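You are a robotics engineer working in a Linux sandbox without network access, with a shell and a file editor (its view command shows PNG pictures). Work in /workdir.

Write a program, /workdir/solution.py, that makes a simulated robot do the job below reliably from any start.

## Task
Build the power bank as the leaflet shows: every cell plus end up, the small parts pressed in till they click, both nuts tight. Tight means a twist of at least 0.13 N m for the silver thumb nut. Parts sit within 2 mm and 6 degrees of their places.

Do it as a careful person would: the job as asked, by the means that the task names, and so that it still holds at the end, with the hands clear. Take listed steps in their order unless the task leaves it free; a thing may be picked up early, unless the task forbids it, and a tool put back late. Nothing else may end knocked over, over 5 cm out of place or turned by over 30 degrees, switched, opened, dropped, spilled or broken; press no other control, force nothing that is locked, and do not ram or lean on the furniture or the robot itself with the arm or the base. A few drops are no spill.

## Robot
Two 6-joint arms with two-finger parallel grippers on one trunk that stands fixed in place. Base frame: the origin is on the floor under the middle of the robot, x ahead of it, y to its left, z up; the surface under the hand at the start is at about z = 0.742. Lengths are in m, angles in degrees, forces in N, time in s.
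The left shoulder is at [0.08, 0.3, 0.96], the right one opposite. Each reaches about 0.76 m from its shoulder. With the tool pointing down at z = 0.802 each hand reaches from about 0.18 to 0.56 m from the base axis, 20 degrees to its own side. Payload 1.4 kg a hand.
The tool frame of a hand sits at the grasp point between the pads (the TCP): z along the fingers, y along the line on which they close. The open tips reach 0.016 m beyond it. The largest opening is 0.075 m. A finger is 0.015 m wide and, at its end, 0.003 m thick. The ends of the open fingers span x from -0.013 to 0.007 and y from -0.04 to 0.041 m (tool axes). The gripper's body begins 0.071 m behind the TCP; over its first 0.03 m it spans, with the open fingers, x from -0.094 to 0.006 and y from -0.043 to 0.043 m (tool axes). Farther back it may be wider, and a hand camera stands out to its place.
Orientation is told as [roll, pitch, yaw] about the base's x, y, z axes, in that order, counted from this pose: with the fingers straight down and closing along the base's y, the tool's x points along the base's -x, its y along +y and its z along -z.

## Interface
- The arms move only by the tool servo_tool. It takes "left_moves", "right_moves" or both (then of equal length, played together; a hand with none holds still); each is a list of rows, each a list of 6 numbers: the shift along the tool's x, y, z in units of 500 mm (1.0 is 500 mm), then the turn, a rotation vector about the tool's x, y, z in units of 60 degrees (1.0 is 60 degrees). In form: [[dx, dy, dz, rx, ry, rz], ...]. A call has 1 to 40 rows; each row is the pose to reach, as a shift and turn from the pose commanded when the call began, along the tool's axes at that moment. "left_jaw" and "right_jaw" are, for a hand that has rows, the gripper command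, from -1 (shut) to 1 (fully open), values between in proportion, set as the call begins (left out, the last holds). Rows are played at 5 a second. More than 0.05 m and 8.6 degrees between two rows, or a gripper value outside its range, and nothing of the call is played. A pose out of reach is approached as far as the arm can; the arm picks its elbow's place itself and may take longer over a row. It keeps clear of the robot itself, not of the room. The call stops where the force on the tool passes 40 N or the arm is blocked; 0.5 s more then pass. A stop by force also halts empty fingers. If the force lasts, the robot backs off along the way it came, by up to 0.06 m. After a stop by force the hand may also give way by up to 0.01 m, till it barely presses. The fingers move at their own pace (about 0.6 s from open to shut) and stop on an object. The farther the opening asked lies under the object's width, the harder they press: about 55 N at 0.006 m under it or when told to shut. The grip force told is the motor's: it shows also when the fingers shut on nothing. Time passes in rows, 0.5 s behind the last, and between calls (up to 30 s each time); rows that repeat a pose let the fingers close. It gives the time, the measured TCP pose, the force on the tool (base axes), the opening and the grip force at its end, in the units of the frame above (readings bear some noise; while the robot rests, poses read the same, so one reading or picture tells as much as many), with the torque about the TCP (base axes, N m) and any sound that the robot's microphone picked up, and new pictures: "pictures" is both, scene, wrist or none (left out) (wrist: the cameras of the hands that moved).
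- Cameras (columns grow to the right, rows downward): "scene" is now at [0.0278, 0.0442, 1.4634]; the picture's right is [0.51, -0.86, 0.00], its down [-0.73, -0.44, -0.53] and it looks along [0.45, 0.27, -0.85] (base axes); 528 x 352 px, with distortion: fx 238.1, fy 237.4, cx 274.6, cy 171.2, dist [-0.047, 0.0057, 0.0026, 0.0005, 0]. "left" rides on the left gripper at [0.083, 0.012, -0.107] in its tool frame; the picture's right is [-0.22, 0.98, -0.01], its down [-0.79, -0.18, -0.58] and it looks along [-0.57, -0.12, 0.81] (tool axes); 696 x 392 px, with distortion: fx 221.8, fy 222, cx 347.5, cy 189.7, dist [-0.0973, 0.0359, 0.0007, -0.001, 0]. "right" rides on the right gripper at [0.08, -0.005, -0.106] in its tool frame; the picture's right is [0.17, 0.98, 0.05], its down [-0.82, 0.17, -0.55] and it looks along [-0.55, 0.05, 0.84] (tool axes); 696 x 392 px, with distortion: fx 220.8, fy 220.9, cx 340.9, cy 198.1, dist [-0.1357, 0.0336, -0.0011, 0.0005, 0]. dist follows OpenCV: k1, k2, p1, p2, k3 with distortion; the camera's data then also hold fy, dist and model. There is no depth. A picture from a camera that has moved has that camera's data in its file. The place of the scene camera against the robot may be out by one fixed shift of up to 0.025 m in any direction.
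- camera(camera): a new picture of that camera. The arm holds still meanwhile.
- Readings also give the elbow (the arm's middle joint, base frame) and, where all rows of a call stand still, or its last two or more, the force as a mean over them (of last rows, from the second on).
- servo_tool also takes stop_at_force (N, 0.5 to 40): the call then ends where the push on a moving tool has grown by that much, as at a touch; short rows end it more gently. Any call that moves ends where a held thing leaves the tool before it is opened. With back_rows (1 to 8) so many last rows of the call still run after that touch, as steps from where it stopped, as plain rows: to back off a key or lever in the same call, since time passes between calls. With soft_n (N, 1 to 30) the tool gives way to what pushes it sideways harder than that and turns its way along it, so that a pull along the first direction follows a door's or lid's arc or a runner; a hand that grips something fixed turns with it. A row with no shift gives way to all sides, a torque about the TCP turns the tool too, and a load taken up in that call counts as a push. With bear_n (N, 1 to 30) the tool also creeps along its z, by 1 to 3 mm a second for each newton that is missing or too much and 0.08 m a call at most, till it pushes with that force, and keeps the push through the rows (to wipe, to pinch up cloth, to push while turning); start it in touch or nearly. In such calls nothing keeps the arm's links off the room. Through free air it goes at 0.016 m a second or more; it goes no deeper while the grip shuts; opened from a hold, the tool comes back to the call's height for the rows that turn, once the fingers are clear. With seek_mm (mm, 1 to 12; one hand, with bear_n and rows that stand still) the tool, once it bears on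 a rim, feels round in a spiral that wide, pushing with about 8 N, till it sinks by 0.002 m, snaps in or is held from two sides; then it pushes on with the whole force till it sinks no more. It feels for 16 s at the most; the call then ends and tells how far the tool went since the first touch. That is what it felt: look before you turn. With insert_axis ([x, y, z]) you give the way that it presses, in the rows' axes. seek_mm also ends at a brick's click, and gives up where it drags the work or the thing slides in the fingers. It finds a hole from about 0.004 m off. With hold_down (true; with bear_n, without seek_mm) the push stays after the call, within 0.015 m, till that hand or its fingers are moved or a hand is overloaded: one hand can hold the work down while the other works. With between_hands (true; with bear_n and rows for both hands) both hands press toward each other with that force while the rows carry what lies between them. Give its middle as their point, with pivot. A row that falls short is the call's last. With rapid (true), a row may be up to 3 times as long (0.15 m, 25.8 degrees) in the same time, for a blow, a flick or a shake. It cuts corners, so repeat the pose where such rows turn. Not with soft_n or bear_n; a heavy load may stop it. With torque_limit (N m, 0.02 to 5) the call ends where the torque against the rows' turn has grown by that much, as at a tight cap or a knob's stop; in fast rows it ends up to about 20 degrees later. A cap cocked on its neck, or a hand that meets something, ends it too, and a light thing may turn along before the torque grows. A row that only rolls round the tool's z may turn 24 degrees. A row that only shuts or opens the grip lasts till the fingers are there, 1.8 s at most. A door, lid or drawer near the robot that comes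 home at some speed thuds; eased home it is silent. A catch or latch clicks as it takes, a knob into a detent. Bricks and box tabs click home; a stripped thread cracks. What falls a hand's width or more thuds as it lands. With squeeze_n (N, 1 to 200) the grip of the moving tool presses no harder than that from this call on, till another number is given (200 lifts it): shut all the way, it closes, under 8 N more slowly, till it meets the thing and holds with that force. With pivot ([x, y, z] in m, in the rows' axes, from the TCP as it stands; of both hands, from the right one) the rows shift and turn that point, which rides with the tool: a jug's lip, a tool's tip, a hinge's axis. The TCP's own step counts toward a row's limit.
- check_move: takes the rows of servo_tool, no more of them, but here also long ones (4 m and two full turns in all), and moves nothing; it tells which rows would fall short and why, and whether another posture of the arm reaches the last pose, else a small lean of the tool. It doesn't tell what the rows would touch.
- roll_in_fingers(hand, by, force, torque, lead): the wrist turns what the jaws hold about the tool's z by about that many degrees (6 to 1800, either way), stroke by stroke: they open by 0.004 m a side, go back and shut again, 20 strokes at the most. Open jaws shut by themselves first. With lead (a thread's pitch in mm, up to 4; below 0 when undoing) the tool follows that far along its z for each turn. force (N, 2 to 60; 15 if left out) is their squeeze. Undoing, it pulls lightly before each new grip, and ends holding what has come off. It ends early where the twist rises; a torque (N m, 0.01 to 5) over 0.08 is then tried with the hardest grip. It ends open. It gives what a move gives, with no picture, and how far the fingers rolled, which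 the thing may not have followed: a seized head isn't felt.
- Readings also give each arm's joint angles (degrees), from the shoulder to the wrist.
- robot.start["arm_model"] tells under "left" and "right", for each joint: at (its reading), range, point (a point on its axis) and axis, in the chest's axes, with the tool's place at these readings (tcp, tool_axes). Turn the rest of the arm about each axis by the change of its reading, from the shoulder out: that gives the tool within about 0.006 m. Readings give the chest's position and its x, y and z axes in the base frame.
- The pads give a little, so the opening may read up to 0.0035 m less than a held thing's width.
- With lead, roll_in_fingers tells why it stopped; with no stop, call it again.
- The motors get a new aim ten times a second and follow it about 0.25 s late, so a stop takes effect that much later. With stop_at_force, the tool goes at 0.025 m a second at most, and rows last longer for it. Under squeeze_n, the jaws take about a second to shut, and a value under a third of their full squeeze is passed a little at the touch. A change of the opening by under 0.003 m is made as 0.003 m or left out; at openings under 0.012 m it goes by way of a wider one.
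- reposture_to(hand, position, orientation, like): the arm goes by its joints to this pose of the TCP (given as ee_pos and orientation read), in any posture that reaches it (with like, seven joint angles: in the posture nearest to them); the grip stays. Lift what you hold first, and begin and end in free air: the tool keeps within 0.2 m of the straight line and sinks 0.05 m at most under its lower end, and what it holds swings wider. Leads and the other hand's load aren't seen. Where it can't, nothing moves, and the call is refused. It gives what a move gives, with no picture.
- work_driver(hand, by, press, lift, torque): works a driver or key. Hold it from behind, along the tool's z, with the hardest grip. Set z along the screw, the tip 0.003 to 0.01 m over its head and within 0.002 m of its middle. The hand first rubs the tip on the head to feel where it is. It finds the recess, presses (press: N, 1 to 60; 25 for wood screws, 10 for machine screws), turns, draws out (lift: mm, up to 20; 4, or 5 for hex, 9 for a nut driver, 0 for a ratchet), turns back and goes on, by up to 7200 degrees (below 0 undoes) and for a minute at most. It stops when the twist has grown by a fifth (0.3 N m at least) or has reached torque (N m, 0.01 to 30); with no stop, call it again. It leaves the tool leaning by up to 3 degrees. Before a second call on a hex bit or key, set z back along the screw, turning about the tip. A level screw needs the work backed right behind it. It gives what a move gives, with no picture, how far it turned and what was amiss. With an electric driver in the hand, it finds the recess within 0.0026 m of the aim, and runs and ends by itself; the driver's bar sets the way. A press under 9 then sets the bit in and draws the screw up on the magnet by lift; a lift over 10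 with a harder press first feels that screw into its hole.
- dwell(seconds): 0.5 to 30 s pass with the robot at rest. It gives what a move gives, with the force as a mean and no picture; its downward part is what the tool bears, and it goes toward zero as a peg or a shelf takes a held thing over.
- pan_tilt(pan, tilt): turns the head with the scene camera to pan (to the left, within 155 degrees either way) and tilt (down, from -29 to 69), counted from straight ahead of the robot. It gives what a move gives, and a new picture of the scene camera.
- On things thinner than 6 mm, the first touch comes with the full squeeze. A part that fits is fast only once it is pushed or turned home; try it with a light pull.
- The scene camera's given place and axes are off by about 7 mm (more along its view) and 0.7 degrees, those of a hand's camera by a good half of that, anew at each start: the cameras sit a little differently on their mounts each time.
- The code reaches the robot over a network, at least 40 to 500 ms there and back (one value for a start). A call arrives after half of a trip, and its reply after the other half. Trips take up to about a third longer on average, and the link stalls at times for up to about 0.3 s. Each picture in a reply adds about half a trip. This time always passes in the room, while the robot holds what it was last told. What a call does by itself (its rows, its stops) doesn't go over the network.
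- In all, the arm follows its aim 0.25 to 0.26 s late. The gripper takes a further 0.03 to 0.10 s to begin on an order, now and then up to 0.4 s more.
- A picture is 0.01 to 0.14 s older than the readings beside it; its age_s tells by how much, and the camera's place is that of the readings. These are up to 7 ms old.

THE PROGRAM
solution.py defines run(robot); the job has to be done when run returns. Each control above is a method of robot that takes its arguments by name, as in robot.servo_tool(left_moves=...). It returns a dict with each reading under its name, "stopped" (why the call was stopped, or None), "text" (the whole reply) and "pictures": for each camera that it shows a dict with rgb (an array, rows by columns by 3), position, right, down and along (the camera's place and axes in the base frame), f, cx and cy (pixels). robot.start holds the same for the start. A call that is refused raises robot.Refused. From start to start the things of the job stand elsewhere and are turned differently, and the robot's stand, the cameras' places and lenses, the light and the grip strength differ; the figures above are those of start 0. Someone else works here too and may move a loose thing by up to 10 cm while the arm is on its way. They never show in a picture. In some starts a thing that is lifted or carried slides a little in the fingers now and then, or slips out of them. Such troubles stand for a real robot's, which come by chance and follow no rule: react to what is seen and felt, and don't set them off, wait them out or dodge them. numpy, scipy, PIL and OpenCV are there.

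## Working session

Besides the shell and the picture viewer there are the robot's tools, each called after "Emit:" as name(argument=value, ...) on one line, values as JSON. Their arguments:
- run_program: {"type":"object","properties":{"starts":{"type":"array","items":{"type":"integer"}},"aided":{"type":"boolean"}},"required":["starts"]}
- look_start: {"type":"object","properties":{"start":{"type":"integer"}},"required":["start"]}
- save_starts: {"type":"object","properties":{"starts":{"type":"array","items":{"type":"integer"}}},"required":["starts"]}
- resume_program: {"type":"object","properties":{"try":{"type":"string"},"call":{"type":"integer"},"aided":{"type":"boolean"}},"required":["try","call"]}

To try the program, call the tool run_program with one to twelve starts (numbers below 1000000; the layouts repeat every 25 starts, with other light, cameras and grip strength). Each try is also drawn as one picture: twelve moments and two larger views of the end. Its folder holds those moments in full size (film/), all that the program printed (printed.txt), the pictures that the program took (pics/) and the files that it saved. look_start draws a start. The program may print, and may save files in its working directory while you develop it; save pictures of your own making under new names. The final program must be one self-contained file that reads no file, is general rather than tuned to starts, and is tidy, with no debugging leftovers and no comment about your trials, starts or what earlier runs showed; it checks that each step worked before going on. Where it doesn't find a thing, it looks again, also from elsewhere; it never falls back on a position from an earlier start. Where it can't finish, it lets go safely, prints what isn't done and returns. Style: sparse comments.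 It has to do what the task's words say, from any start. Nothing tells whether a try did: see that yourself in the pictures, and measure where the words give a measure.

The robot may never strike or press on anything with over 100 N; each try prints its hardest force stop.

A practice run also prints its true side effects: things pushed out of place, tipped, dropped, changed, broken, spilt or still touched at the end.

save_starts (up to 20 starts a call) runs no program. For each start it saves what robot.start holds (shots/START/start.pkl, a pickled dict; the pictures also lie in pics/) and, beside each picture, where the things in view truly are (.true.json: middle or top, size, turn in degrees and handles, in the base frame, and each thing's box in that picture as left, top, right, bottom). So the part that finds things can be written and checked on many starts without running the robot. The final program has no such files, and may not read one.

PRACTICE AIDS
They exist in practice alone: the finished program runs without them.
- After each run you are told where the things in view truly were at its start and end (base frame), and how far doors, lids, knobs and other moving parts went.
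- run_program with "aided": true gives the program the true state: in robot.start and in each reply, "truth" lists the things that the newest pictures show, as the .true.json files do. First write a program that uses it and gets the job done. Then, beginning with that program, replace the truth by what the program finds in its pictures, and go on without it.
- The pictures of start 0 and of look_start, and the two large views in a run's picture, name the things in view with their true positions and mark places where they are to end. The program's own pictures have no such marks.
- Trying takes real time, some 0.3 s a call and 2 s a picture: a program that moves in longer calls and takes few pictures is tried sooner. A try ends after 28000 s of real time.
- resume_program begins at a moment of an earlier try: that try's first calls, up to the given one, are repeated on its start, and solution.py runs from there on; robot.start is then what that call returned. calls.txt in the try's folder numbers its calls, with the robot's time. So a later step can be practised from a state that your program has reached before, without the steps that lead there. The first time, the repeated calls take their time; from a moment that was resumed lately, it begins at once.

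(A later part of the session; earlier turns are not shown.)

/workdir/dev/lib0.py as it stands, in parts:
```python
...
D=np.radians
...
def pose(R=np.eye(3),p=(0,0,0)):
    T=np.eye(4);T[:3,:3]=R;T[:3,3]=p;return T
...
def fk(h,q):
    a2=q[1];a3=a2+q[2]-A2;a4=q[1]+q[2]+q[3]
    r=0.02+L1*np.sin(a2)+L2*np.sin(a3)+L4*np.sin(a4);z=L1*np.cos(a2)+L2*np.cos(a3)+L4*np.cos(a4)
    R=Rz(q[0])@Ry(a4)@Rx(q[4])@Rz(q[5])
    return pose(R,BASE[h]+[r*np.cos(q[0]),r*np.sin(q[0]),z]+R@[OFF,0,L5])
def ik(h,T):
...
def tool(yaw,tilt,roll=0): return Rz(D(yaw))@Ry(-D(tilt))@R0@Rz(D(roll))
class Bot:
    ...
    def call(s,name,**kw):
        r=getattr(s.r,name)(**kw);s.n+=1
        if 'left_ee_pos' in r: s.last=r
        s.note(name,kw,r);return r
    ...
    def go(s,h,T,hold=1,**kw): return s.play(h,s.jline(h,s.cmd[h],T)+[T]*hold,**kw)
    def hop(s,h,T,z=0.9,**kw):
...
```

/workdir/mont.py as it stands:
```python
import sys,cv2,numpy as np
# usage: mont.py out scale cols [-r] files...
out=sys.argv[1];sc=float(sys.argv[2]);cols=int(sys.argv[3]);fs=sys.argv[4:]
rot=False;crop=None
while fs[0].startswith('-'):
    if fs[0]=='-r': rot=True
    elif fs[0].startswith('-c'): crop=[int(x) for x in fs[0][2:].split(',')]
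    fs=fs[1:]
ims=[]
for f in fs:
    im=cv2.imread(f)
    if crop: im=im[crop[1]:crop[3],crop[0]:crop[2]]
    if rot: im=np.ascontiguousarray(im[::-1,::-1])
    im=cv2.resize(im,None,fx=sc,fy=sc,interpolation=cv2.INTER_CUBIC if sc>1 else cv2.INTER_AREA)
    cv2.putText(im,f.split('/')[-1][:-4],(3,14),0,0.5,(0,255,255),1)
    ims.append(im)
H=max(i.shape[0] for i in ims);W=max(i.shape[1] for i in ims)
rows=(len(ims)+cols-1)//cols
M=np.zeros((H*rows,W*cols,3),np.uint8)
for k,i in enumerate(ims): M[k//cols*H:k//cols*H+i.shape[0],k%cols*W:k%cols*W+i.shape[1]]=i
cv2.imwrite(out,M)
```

Emit:
run_program(starts=[2], aided=true)

```text
start 2: the program ran to its end; ended at 68 s after 21 calls; force stops 0; side effects: none; picture: runs/006_start2/film.png
truly, at the start (base frame, m): pink round cell middle [0.579, 0.262, 0.77], turned -67.0 degrees; pink round cell middle [0.526, 0.172, 0.77], turned 69.0 degrees; pink round cell middle [0.396, 0.24, 0.765], turned -170.0 degrees; pink round cell middle [0.605, 0.307, 0.77], turned -25.0 degrees; green round cell middle [0.481, 0.198, 0.77], turned -76.0 degrees; green round cell middle [0.507, 0.243, 0.77], turned -180.0 degrees; green round cell middle [0.493, 0.307, 0.765], turned 133.0 degrees; green round cell middle [0.553, 0.217, 0.77], turned 55.0 degrees; teal case sleeve middle [0.671, 0.271, 0.768], turned 60.0 degrees; yellow contact plate middle [0.569, -0.159, 0.746], turned 90.0 degrees; black top plate middle [0.648, 0.093, 0.746], turned 121.0 degrees; blue charge board middle [0.494, -0.126, 0.746], turned -107.0 degrees; white port block middle [0.506, -0.289, 0.742], turned -125.0 degrees; square lamp chip middle [0.486, -0.254, 0.746], turned 101.0 degrees; silver thumb nut middle [0.555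, 0.13, 0.738], turned -19.0 degrees; silver thumb nut middle [0.466, -0.203, 0.742], turned 91.0 degrees
truly, at the end (base frame, m): pink round cell middle [0.526, 0.172, 0.77], turned 69.0 degrees; pink round cell middle [0.396, 0.24, 0.765], turned -170.0 degrees; green round cell middle [0.481, 0.198, 0.77], turned -76.0 degrees; green round cell middle [0.553, 0.217, 0.77], turned 55.0 degrees; yellow contact plate middle [0.569, -0.159, 0.746], turned 90.0 degrees; black top plate middle [0.648, 0.093, 0.746], turned 121.0 degrees; blue charge board middle [0.494, -0.126, 0.746], turned -107.0 degrees; white port block middle [0.506, -0.289, 0.742], turned -125.0 degrees; square lamp chip middle [0.486, -0.254, 0.746], turned 101.0 degrees; silver thumb nut middle [0.555, 0.13, 0.738], turned -19.0 degrees; silver thumb nut middle [0.466, -0.203, 0.742], turned 91.0 degrees; white lamp dome middle [0.417, 0.073, 0.741], turned -153.0 degrees; red push button middle [0.564, -0.245, 0.743], turned 91.0 degrees; leaflet middle [0.822, 0.003, 0.867], turned -102.0 degrees; small blue mat middle [0.648, 0.096, 0.737], turned -70.0 degrees; black cell base middle [0.488, 0.043, 0.791], turned -105.0 degrees
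left [[ 1.e+00 -0.e+00  6.e-04  0.e+00]
 [ 0.e+00  1.e+00  5.e-04  1.e-04]
 [-6.e-04 -5.e-04  1.e+00 -2.e-04]
 [ 0.e+00  0.e+00  0.e+00  1.e+00]]
right [[ 1.0e+00  1.8e-03  1.9e-03 -0.0e+00]
 [-1.8e-03  1.0e+00  8.0e-04  3.0e-04]
 [-1.9e-03 -8.0e-04  1.0e+00  2.0e-04]
 [ 0.0e+00  0.0e+00  0.0e+00  1.0e+00]]
right hand would fall short: row 2 (row 2: joint 4 at its end (1 is at the shoulder); short by 0.403 m and 0.0 degrees; no clear posture reaches the last pose from here)
2 [0.569, -0.159, 0.746] 10 25
3 [0.569, -0.159, 0.746] 10 50
4 [0.494, -0.126, 0.746] 10 25
5 [0.494, -0.126, 0.746] 10 50
6 [0.486, -0.254, 0.746] 10 25
7 [0.486, -0.254, 0.746] 10 50
8 [0.506, -0.289, 0.742] 10 25
9 [0.506, -0.289, 0.742] 10 50
10 [0.5, 0.045, 0.751] 0 30
no ik [0.5, 0.045, 0.751] 30 25
no ik [0.5, 0.045, 0.751] 70 25
11 [0.5, 0.045, 0.751] 30 50
no ik [0.648, 0.093, 0.746] 30 55
12 leaflet
13 leaflet
14 leaflet
no ik leaflet 0.7 0.0
no ik leaflet 0.66 0.1
no ik leaflet 0.7 0.1
16 leaflet
17 leaflet
18 leaflet
19 leaflet
20 leaflet
no ik leaflet 0.72 0.0
```

```bash
cd /workdir; ls runs/006_start2/pics | grep png | tr '\n' ' '; python3 mont.py v/a.png 1.4 2 -r runs/006_start2/pics/00[1-8]_right.png
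```

```text
000_left.png 000_right.png 000_scene.png 003_right.png 005_right.png 006_right.png 008_right.png 009_right.png 011_right.png 012_right.png 014_right.png 015_right.png 017_right.png 018_right.png 020_right.png 021_right.png 022_scene.png 023_left.png 025_left.png 026_left.png 027_left.png 029_left.png 
```

View /workdir/v/a.png

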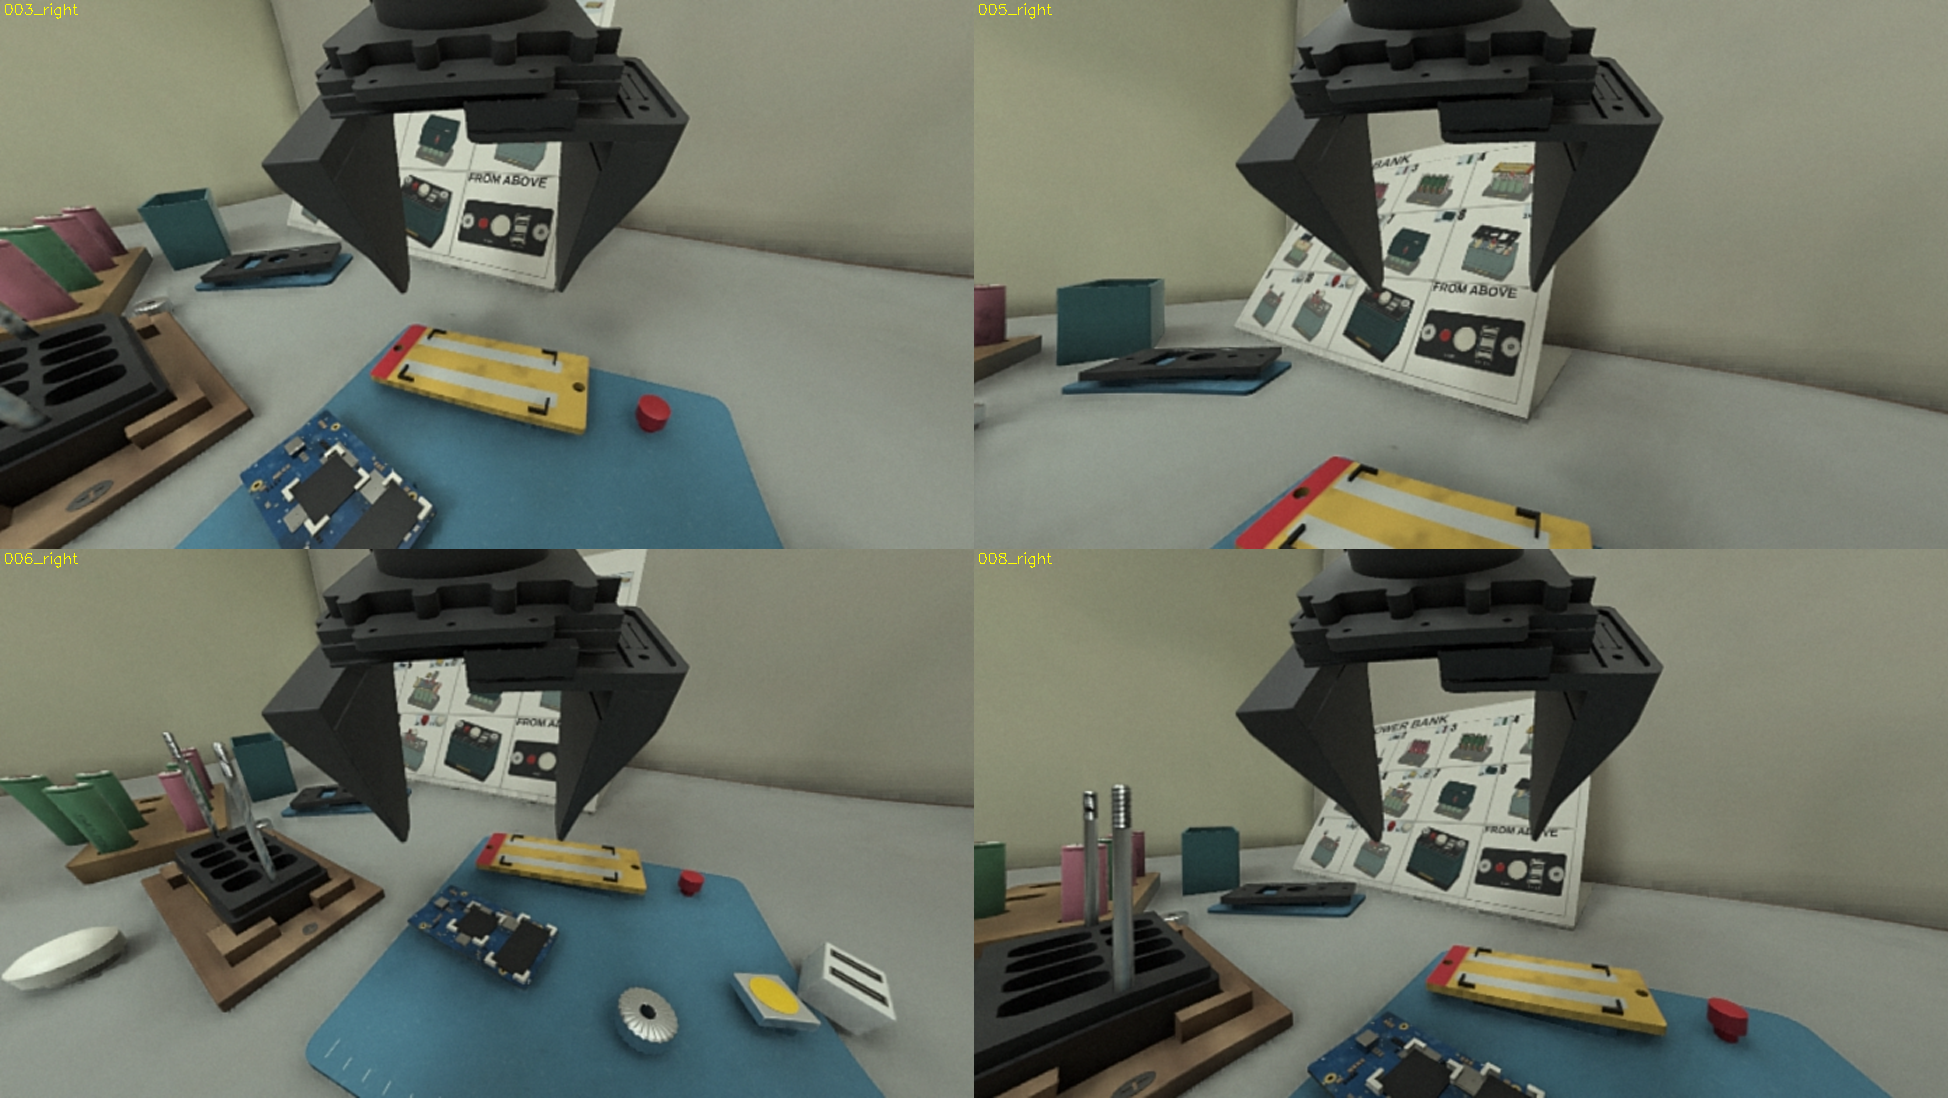

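```bash
cd /workdir; P=runs/006_start2/pics; python3 mont.py v/a.png 1.4 2 -r $P/009_right.png $P/011_right.png $P/012_right.png $P/014_right.png $P/015_right.png $P/017_right.png;  python3 mont.py v/b.png 1.4 2 -r $P/018_right.png $P/020_right.png $P/021_right.png $P/023_left.png $P/025_left.png $P/026_left.png $P/027_left.png $P/029_left.png
```

```text
(no output)
```

View /workdir/v/a.png

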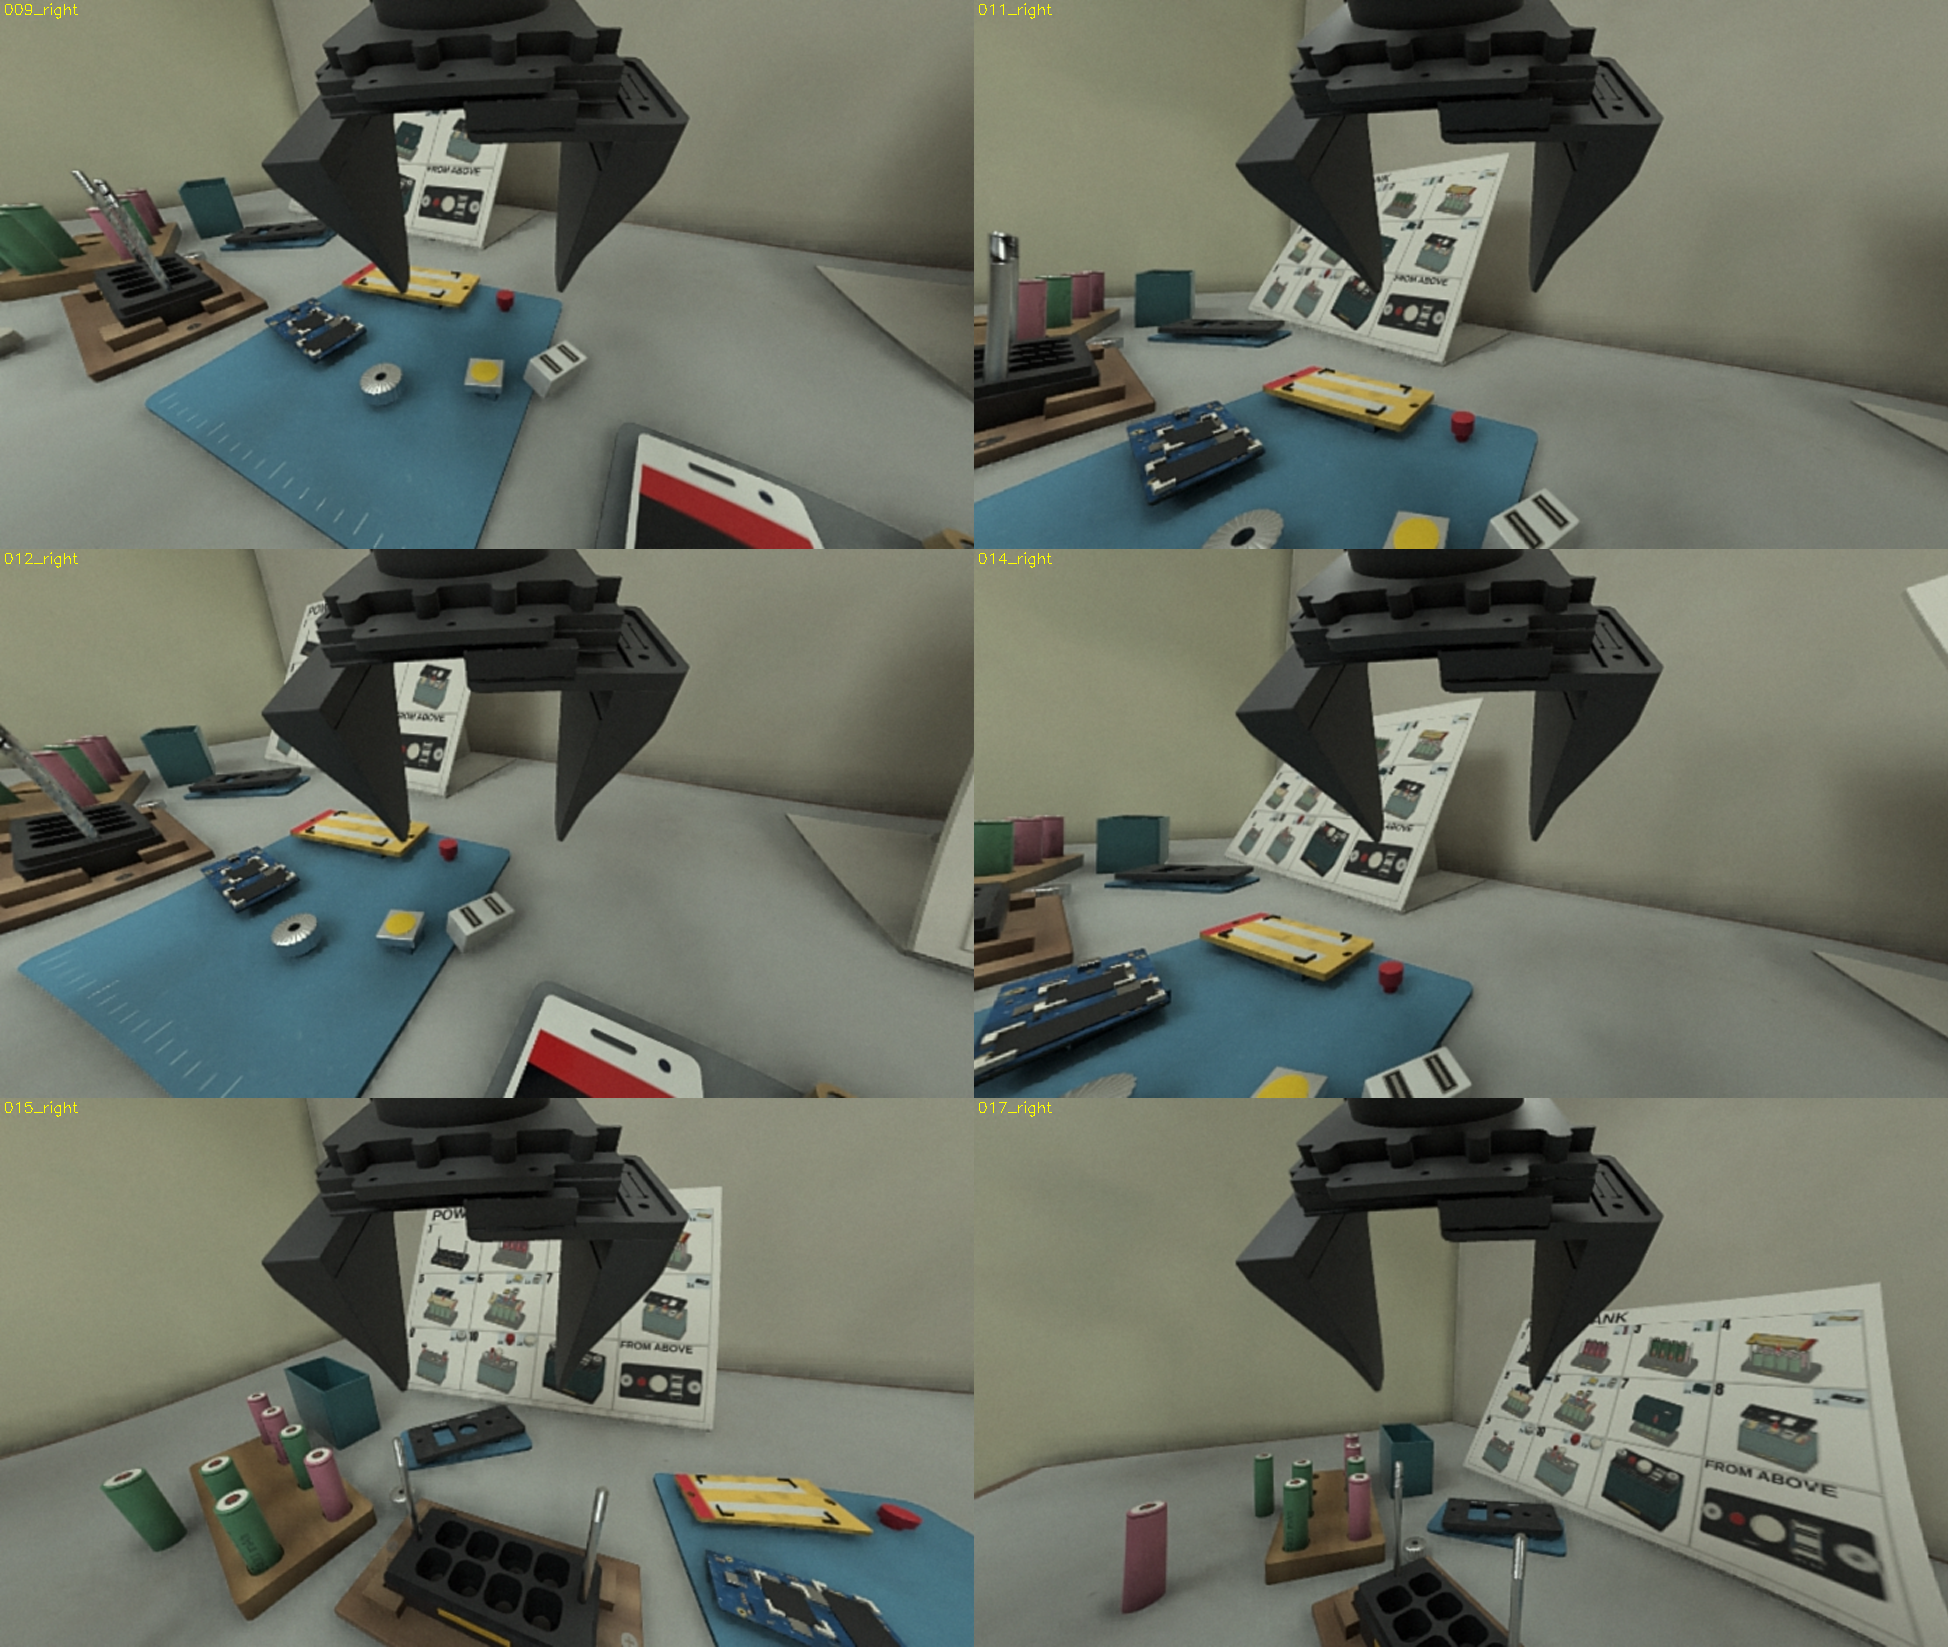

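View /workdir/v/b.png

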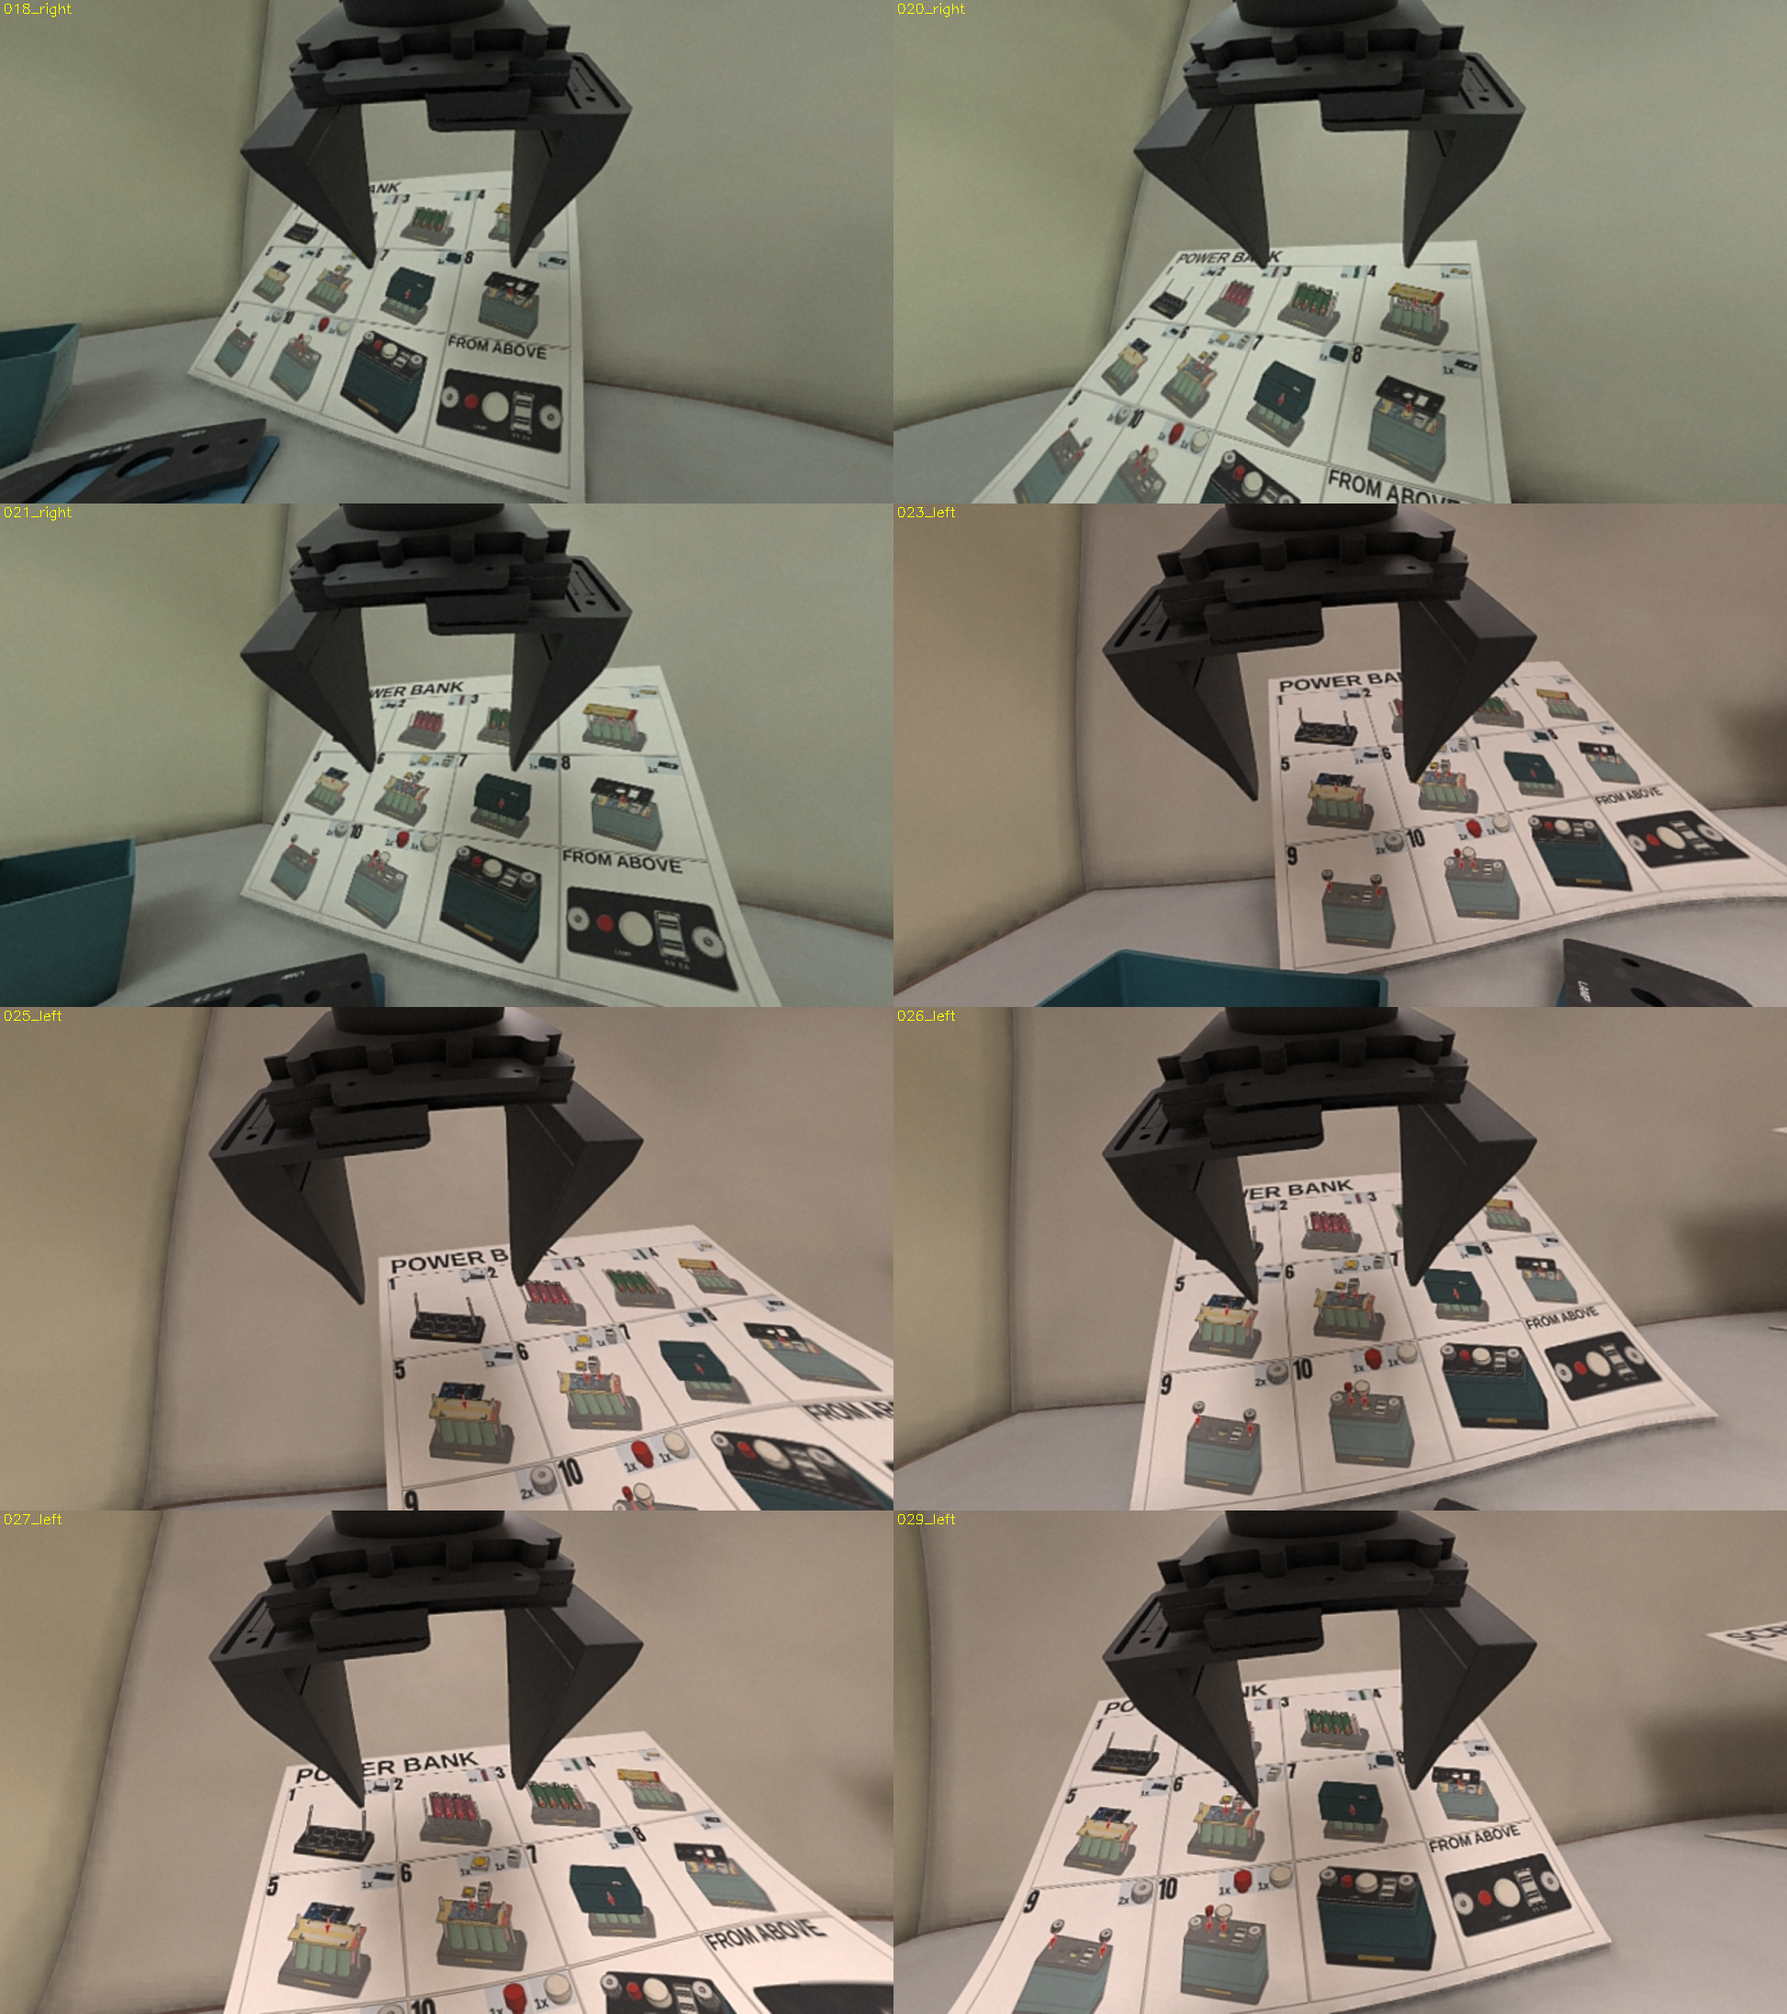

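```bash
cd /workdir; python3 - <<'E'
import cv2,numpy as np
P='runs/006_start2/pics/'
def cr(f,x,y,w=64,h=56):
    im=cv2.imread(P+f)[::-1,::-1];s=696/906.5
    x=int((x%906.5)*s);y=int((y%511)*s)
    return cv2.resize(cv2.getRectSubPix(np.ascontiguousarray(im),(2*w*3//4,2*h*3//4),(x,y)),None,fx=4,fy=4,interpolation=cv2.INTER_LANCZOS4)
a=[cr('027_left.png',462,1845),cr('020_right.png',1325,315),cr('020_right.png',1437,317),cr('027_left.png',330,1975)]
b=[cr('027_left.png',487,1952),cr('020_right.png',1302,408),cr('020_right.png',1427,432),cr('029_left.png',1395,1945)]
cv2.imwrite('v/a.png',np.vstack([np.hstack(a),np.hstack(b)]))
E
python3 - <<'E'
import json
seen={}
for l in open('/workdir/runs/006_start2/log.jsonl'):
    d=json.loads(l)
    for t in d.get('truth') or []:
        if 'cell' not in t['name'] or 'base' in t['name']: seen[t['name']]=t
for t in seen.values(): print(list(t.values()))
E
cat runs/006_start2/calls.txt | head -8; ls runs/006_start2/pics | head -12
```

```text
['teal case sleeve', [0.671, 0.271, 0.768], [0.121, 0.056, 0.073], 60.0, 0, [0.731, 0.804]]
['yellow contact plate', [0.569, -0.159, 0.746], [0.111, 0.046, 0.006], 90.0, 0, [0.743, 0.749]]
['black top plate', [0.648, 0.093, 0.746], [0.121, 0.056, 0.006], 121.0, 0, [0.743, 0.749]]
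['blue charge board', [0.494, -0.126, 0.746], [0.073, 0.038, 0.006], -107.0, 0, [0.743, 0.749]]
['white port block', [0.506, -0.289, 0.742], [0.017, 0.031, 0.016], -125.0, 11, [0.731, 0.752]]
['square lamp chip', [0.486, -0.254, 0.746], [0.019, 0.019, 0.006], 101.0, 0, [0.743, 0.749]]
['silver thumb nut', [0.466, -0.203, 0.742], [0.021, 0.021, 0.014], 91.0, 0, [0.735, 0.749]]
1 0.1 s check_move
2 3.1 s servo_tool
3 7.6 s servo_tool
4 10.7 s servo_tool
5 13.8 s servo_tool
6 16.9 s servo_tool
7 20.2 s servo_tool
8 23.3 s servo_tool
000_left.json
000_left.png
000_right.json
000_right.png
000_scene.json
000_scene.png
003_right.json
003_right.png
005_right.json
005_right.png
006_right.json
006_right.png
```

View /workdir/v/a.png

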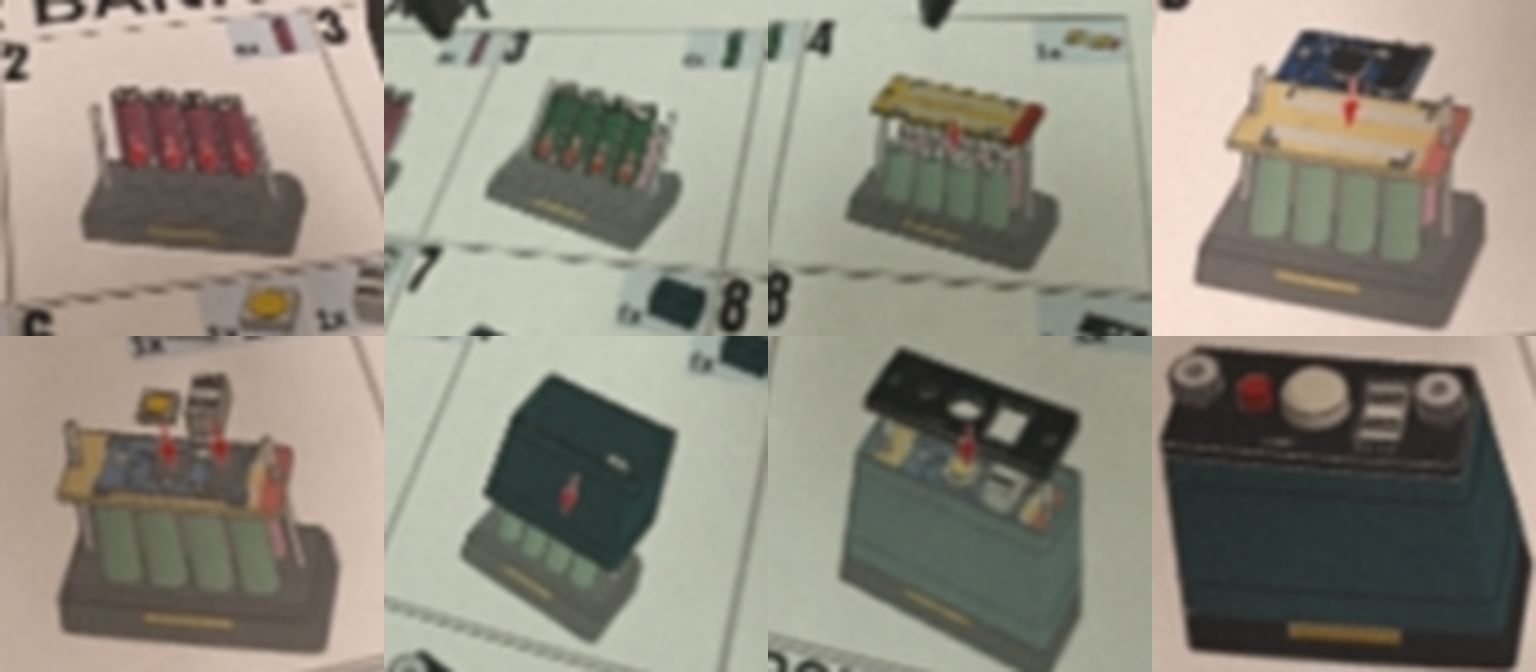

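```bash
cd /workdir; cat > solution.py <<'E'
import sys; sys.path.insert(0,'/workdir/dev')
from lib0 import *
def run(robot):
    b=Bot(robot);tr={t['name']:t for t in robot.start['truth']}
    z0=tr['teal case sleeve']['foot_top_z'][0]
    c=np.array(tr['black top plate']['centre'])*0.5+np.array(tr['blue charge board']['centre'])*0.5
    rng=np.random.default_rng(0)
    park={'left':pose(tool(60,10),[0.2,0.55,1.0]),'right':pose(tool(-60,10),[0.2,-0.55,1.0])}
    for h in park: b.go(h,park[h])
    b.call('camera',camera='scene')
    for h in park:
        Ts=[]
        while len(Ts)<36:
            R=Rot.from_rotvec(D([rng.uniform(-35,35),rng.uniform(-45,10),0])).as_matrix()@tool(rng.uniform(-110,110),0)
            p=np.array([rng.uniform(0.25,0.6),c[1]+rng.uniform(-0.25,0.25),z0+rng.uniform(0.15,0.22)])
            T=pose(R,p);q=ik(h,T)
            if q is None: continue
            cam=(T@[0.085,0,-0.107,1])[:3];al=R@[-0.45,0,0.89]
            hit=cam+al*(z0-cam[2])/al[2]
            if cam[2]<z0+0.17 or al[2]>-0.3 or np.linalg.norm(hit-c)>0.2 or cam[0]<0.2 or cam[0]>0.62: continue
            Ts.append((q,T))
        q=b.q(h)
        while Ts:
            k=min(range(len(Ts)),key=lambda i:np.abs(Ts[i][0]-q).sum());q,T=Ts.pop(k)
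            b.hop(h,T,z=z0+0.16,pictures='wrist')
        # single-joint steps back and forth
        s=1 if h=='left' else -1
        q0=ik(h,pose(tool(-s*25,10),[0.42,c[1]+s*0.08,z0+0.16]))
        b.go(h,fk(h,q0),pictures='wrist')
        for j in range(6):
            for d in(3,0,-3,0):
                q=q0.copy();q[j]+=D(d);b.go(h,fk(h,q),pictures='wrist')
        for ax in range(3):
            for d in list(range(1,9))+list(range(7,-1,-1)):
                T=fk(h,q0);T[ax,3]+=d*0.001;b.go(h,T,hold=0)
        b.hop(h,park[h])
E
```

```text
(no output)
```

Emit:
run_program(starts=[2,24], aided=true)

```text
start 2: the program ran to its end; ended at 340 s after 223 calls; force stops 0; side effects: none; picture: runs/007_start2/film.png
truly, at the start (base frame, m): pink round cell middle [0.579, 0.262, 0.77], turned -67.0 degrees; pink round cell middle [0.526, 0.172, 0.77], turned 69.0 degrees; pink round cell middle [0.396, 0.24, 0.765], turned -170.0 degrees; pink round cell middle [0.605, 0.307, 0.77], turned -25.0 degrees; green round cell middle [0.481, 0.198, 0.77], turned -76.0 degrees; green round cell middle [0.507, 0.243, 0.77], turned -180.0 degrees; green round cell middle [0.493, 0.307, 0.765], turned 133.0 degrees; green round cell middle [0.553, 0.217, 0.77], turned 55.0 degrees; teal case sleeve middle [0.671, 0.271, 0.768], turned 60.0 degrees; yellow contact plate middle [0.569, -0.159, 0.746], turned 90.0 degrees; black top plate middle [0.648, 0.093, 0.746], turned 121.0 degrees; blue charge board middle [0.494, -0.126, 0.746], turned -107.0 degrees; white port block middle [0.506, -0.289, 0.742], turned -125.0 degrees; square lamp chip middle [0.486, -0.254, 0.746], turned 101.0 degrees; silver thumb nut middle [0.555, 0.13,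 0.738], turned -19.0 degrees; silver thumb nut middle [0.466, -0.203, 0.742], turned 91.0 degrees
truly, at the end (base frame, m): pink round cell middle [0.579, 0.262, 0.77], turned -67.0 degrees; pink round cell middle [0.526, 0.172, 0.77], turned 69.0 degrees; pink round cell middle [0.396, 0.24, 0.765], turned -170.0 degrees; pink round cell middle [0.605, 0.307, 0.77], turned -25.0 degrees; green round cell middle [0.481, 0.198, 0.77], turned -76.0 degrees; green round cell middle [0.507, 0.243, 0.77], turned -180.0 degrees; green round cell middle [0.493, 0.307, 0.765], turned 133.0 degrees; green round cell middle [0.553, 0.217, 0.77], turned 55.0 degrees; teal case sleeve middle [0.671, 0.271, 0.768], turned 60.0 degrees; yellow contact plate middle [0.569, -0.159, 0.746], turned 90.0 degrees; black top plate middle [0.648, 0.093, 0.746], turned 121.0 degrees; blue charge board middle [0.494, -0.126, 0.746], turned -107.0 degrees; white port block middle [0.506, -0.289, 0.742], turned -125.0 degrees; square lamp chip middle [0.486, -0.254, 0.746], turned 101.0 degrees; silver thumb nut middle [0.555, 0.13, 0.738], turned -19.0 degrees; silver thumb nut middle [0.466, -0.203, 0.742], turned 91.0 degrees

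start 24: the program ran to its end; ended at 396 s after 223 calls; force stops 0; side effects: none; picture: runs/007_start24/film.png
truly, at the start (base frame, m): pink round cell middle [0.461, 0.275, 0.778], turned -66.0 degrees; pink round cell middle [0.394, 0.231, 0.783], turned 107.0 degrees; pink round cell middle [0.376, 0.185, 0.783], turned -151.0 degrees; pink round cell middle [0.33, 0.203, 0.783], turned -64.0 degrees; green round cell middle [0.607, 0.229, 0.778], turned -158.0 degrees; green round cell middle [0.348, 0.249, 0.783], turned 169.0 degrees; green round cell middle [0.385, 0.34, 0.783], turned 84.0 degrees; green round cell middle [0.366, 0.294, 0.783], turned -75.0 degrees; teal case sleeve middle [0.597, 0.331, 0.78], turned -98.0 degrees; yellow contact plate middle [0.548, -0.162, 0.76], turned 82.0 degrees; black top plate middle [0.564, 0.068, 0.76], turned 66.0 degrees; blue charge board middle [0.481, -0.125, 0.76], turned -88.0 degrees; white port block middle [0.574, -0.047, 0.753], turned 76.0 degrees; square lamp chip middle [0.48, -0.264, 0.76], turned -73.0 degrees; silver thumb nut middle [0.495, -0.218, 0.756], turned 113.0 degrees; silver thumb nut middle [0.389, -0.037, 0.752], turned 25.0 degrees
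truly, at the end (base frame, m): pink round cell middle [0.461, 0.275, 0.778], turned -66.0 degrees; pink round cell middle [0.394, 0.231, 0.783], turned 107.0 degrees; pink round cell middle [0.376, 0.185, 0.783], turned -151.0 degrees; pink round cell middle [0.33, 0.203, 0.783], turned -64.0 degrees; green round cell middle [0.607, 0.229, 0.778], turned -158.0 degrees; green round cell middle [0.348, 0.249, 0.783], turned 169.0 degrees; green round cell middle [0.385, 0.34, 0.783], turned 84.0 degrees; green round cell middle [0.366, 0.294, 0.783], turned -75.0 degrees; teal case sleeve middle [0.597, 0.331, 0.78], turned -98.0 degrees; yellow contact plate middle [0.548, -0.162, 0.76], turned 82.0 degrees; black top plate middle [0.564, 0.068, 0.76], turned 66.0 degrees; blue charge board middle [0.481, -0.125, 0.76], turned -88.0 degrees; white port block middle [0.574, -0.047, 0.753], turned 76.0 degrees; square lamp chip middle [0.48, -0.264, 0.76], turned -73.0 degrees; silver thumb nut middle [0.495, -0.218, 0.756], turned 113.0 degrees; silver thumb nut middle [0.389, -0.037, 0.752], turned 25.0 degrees
```

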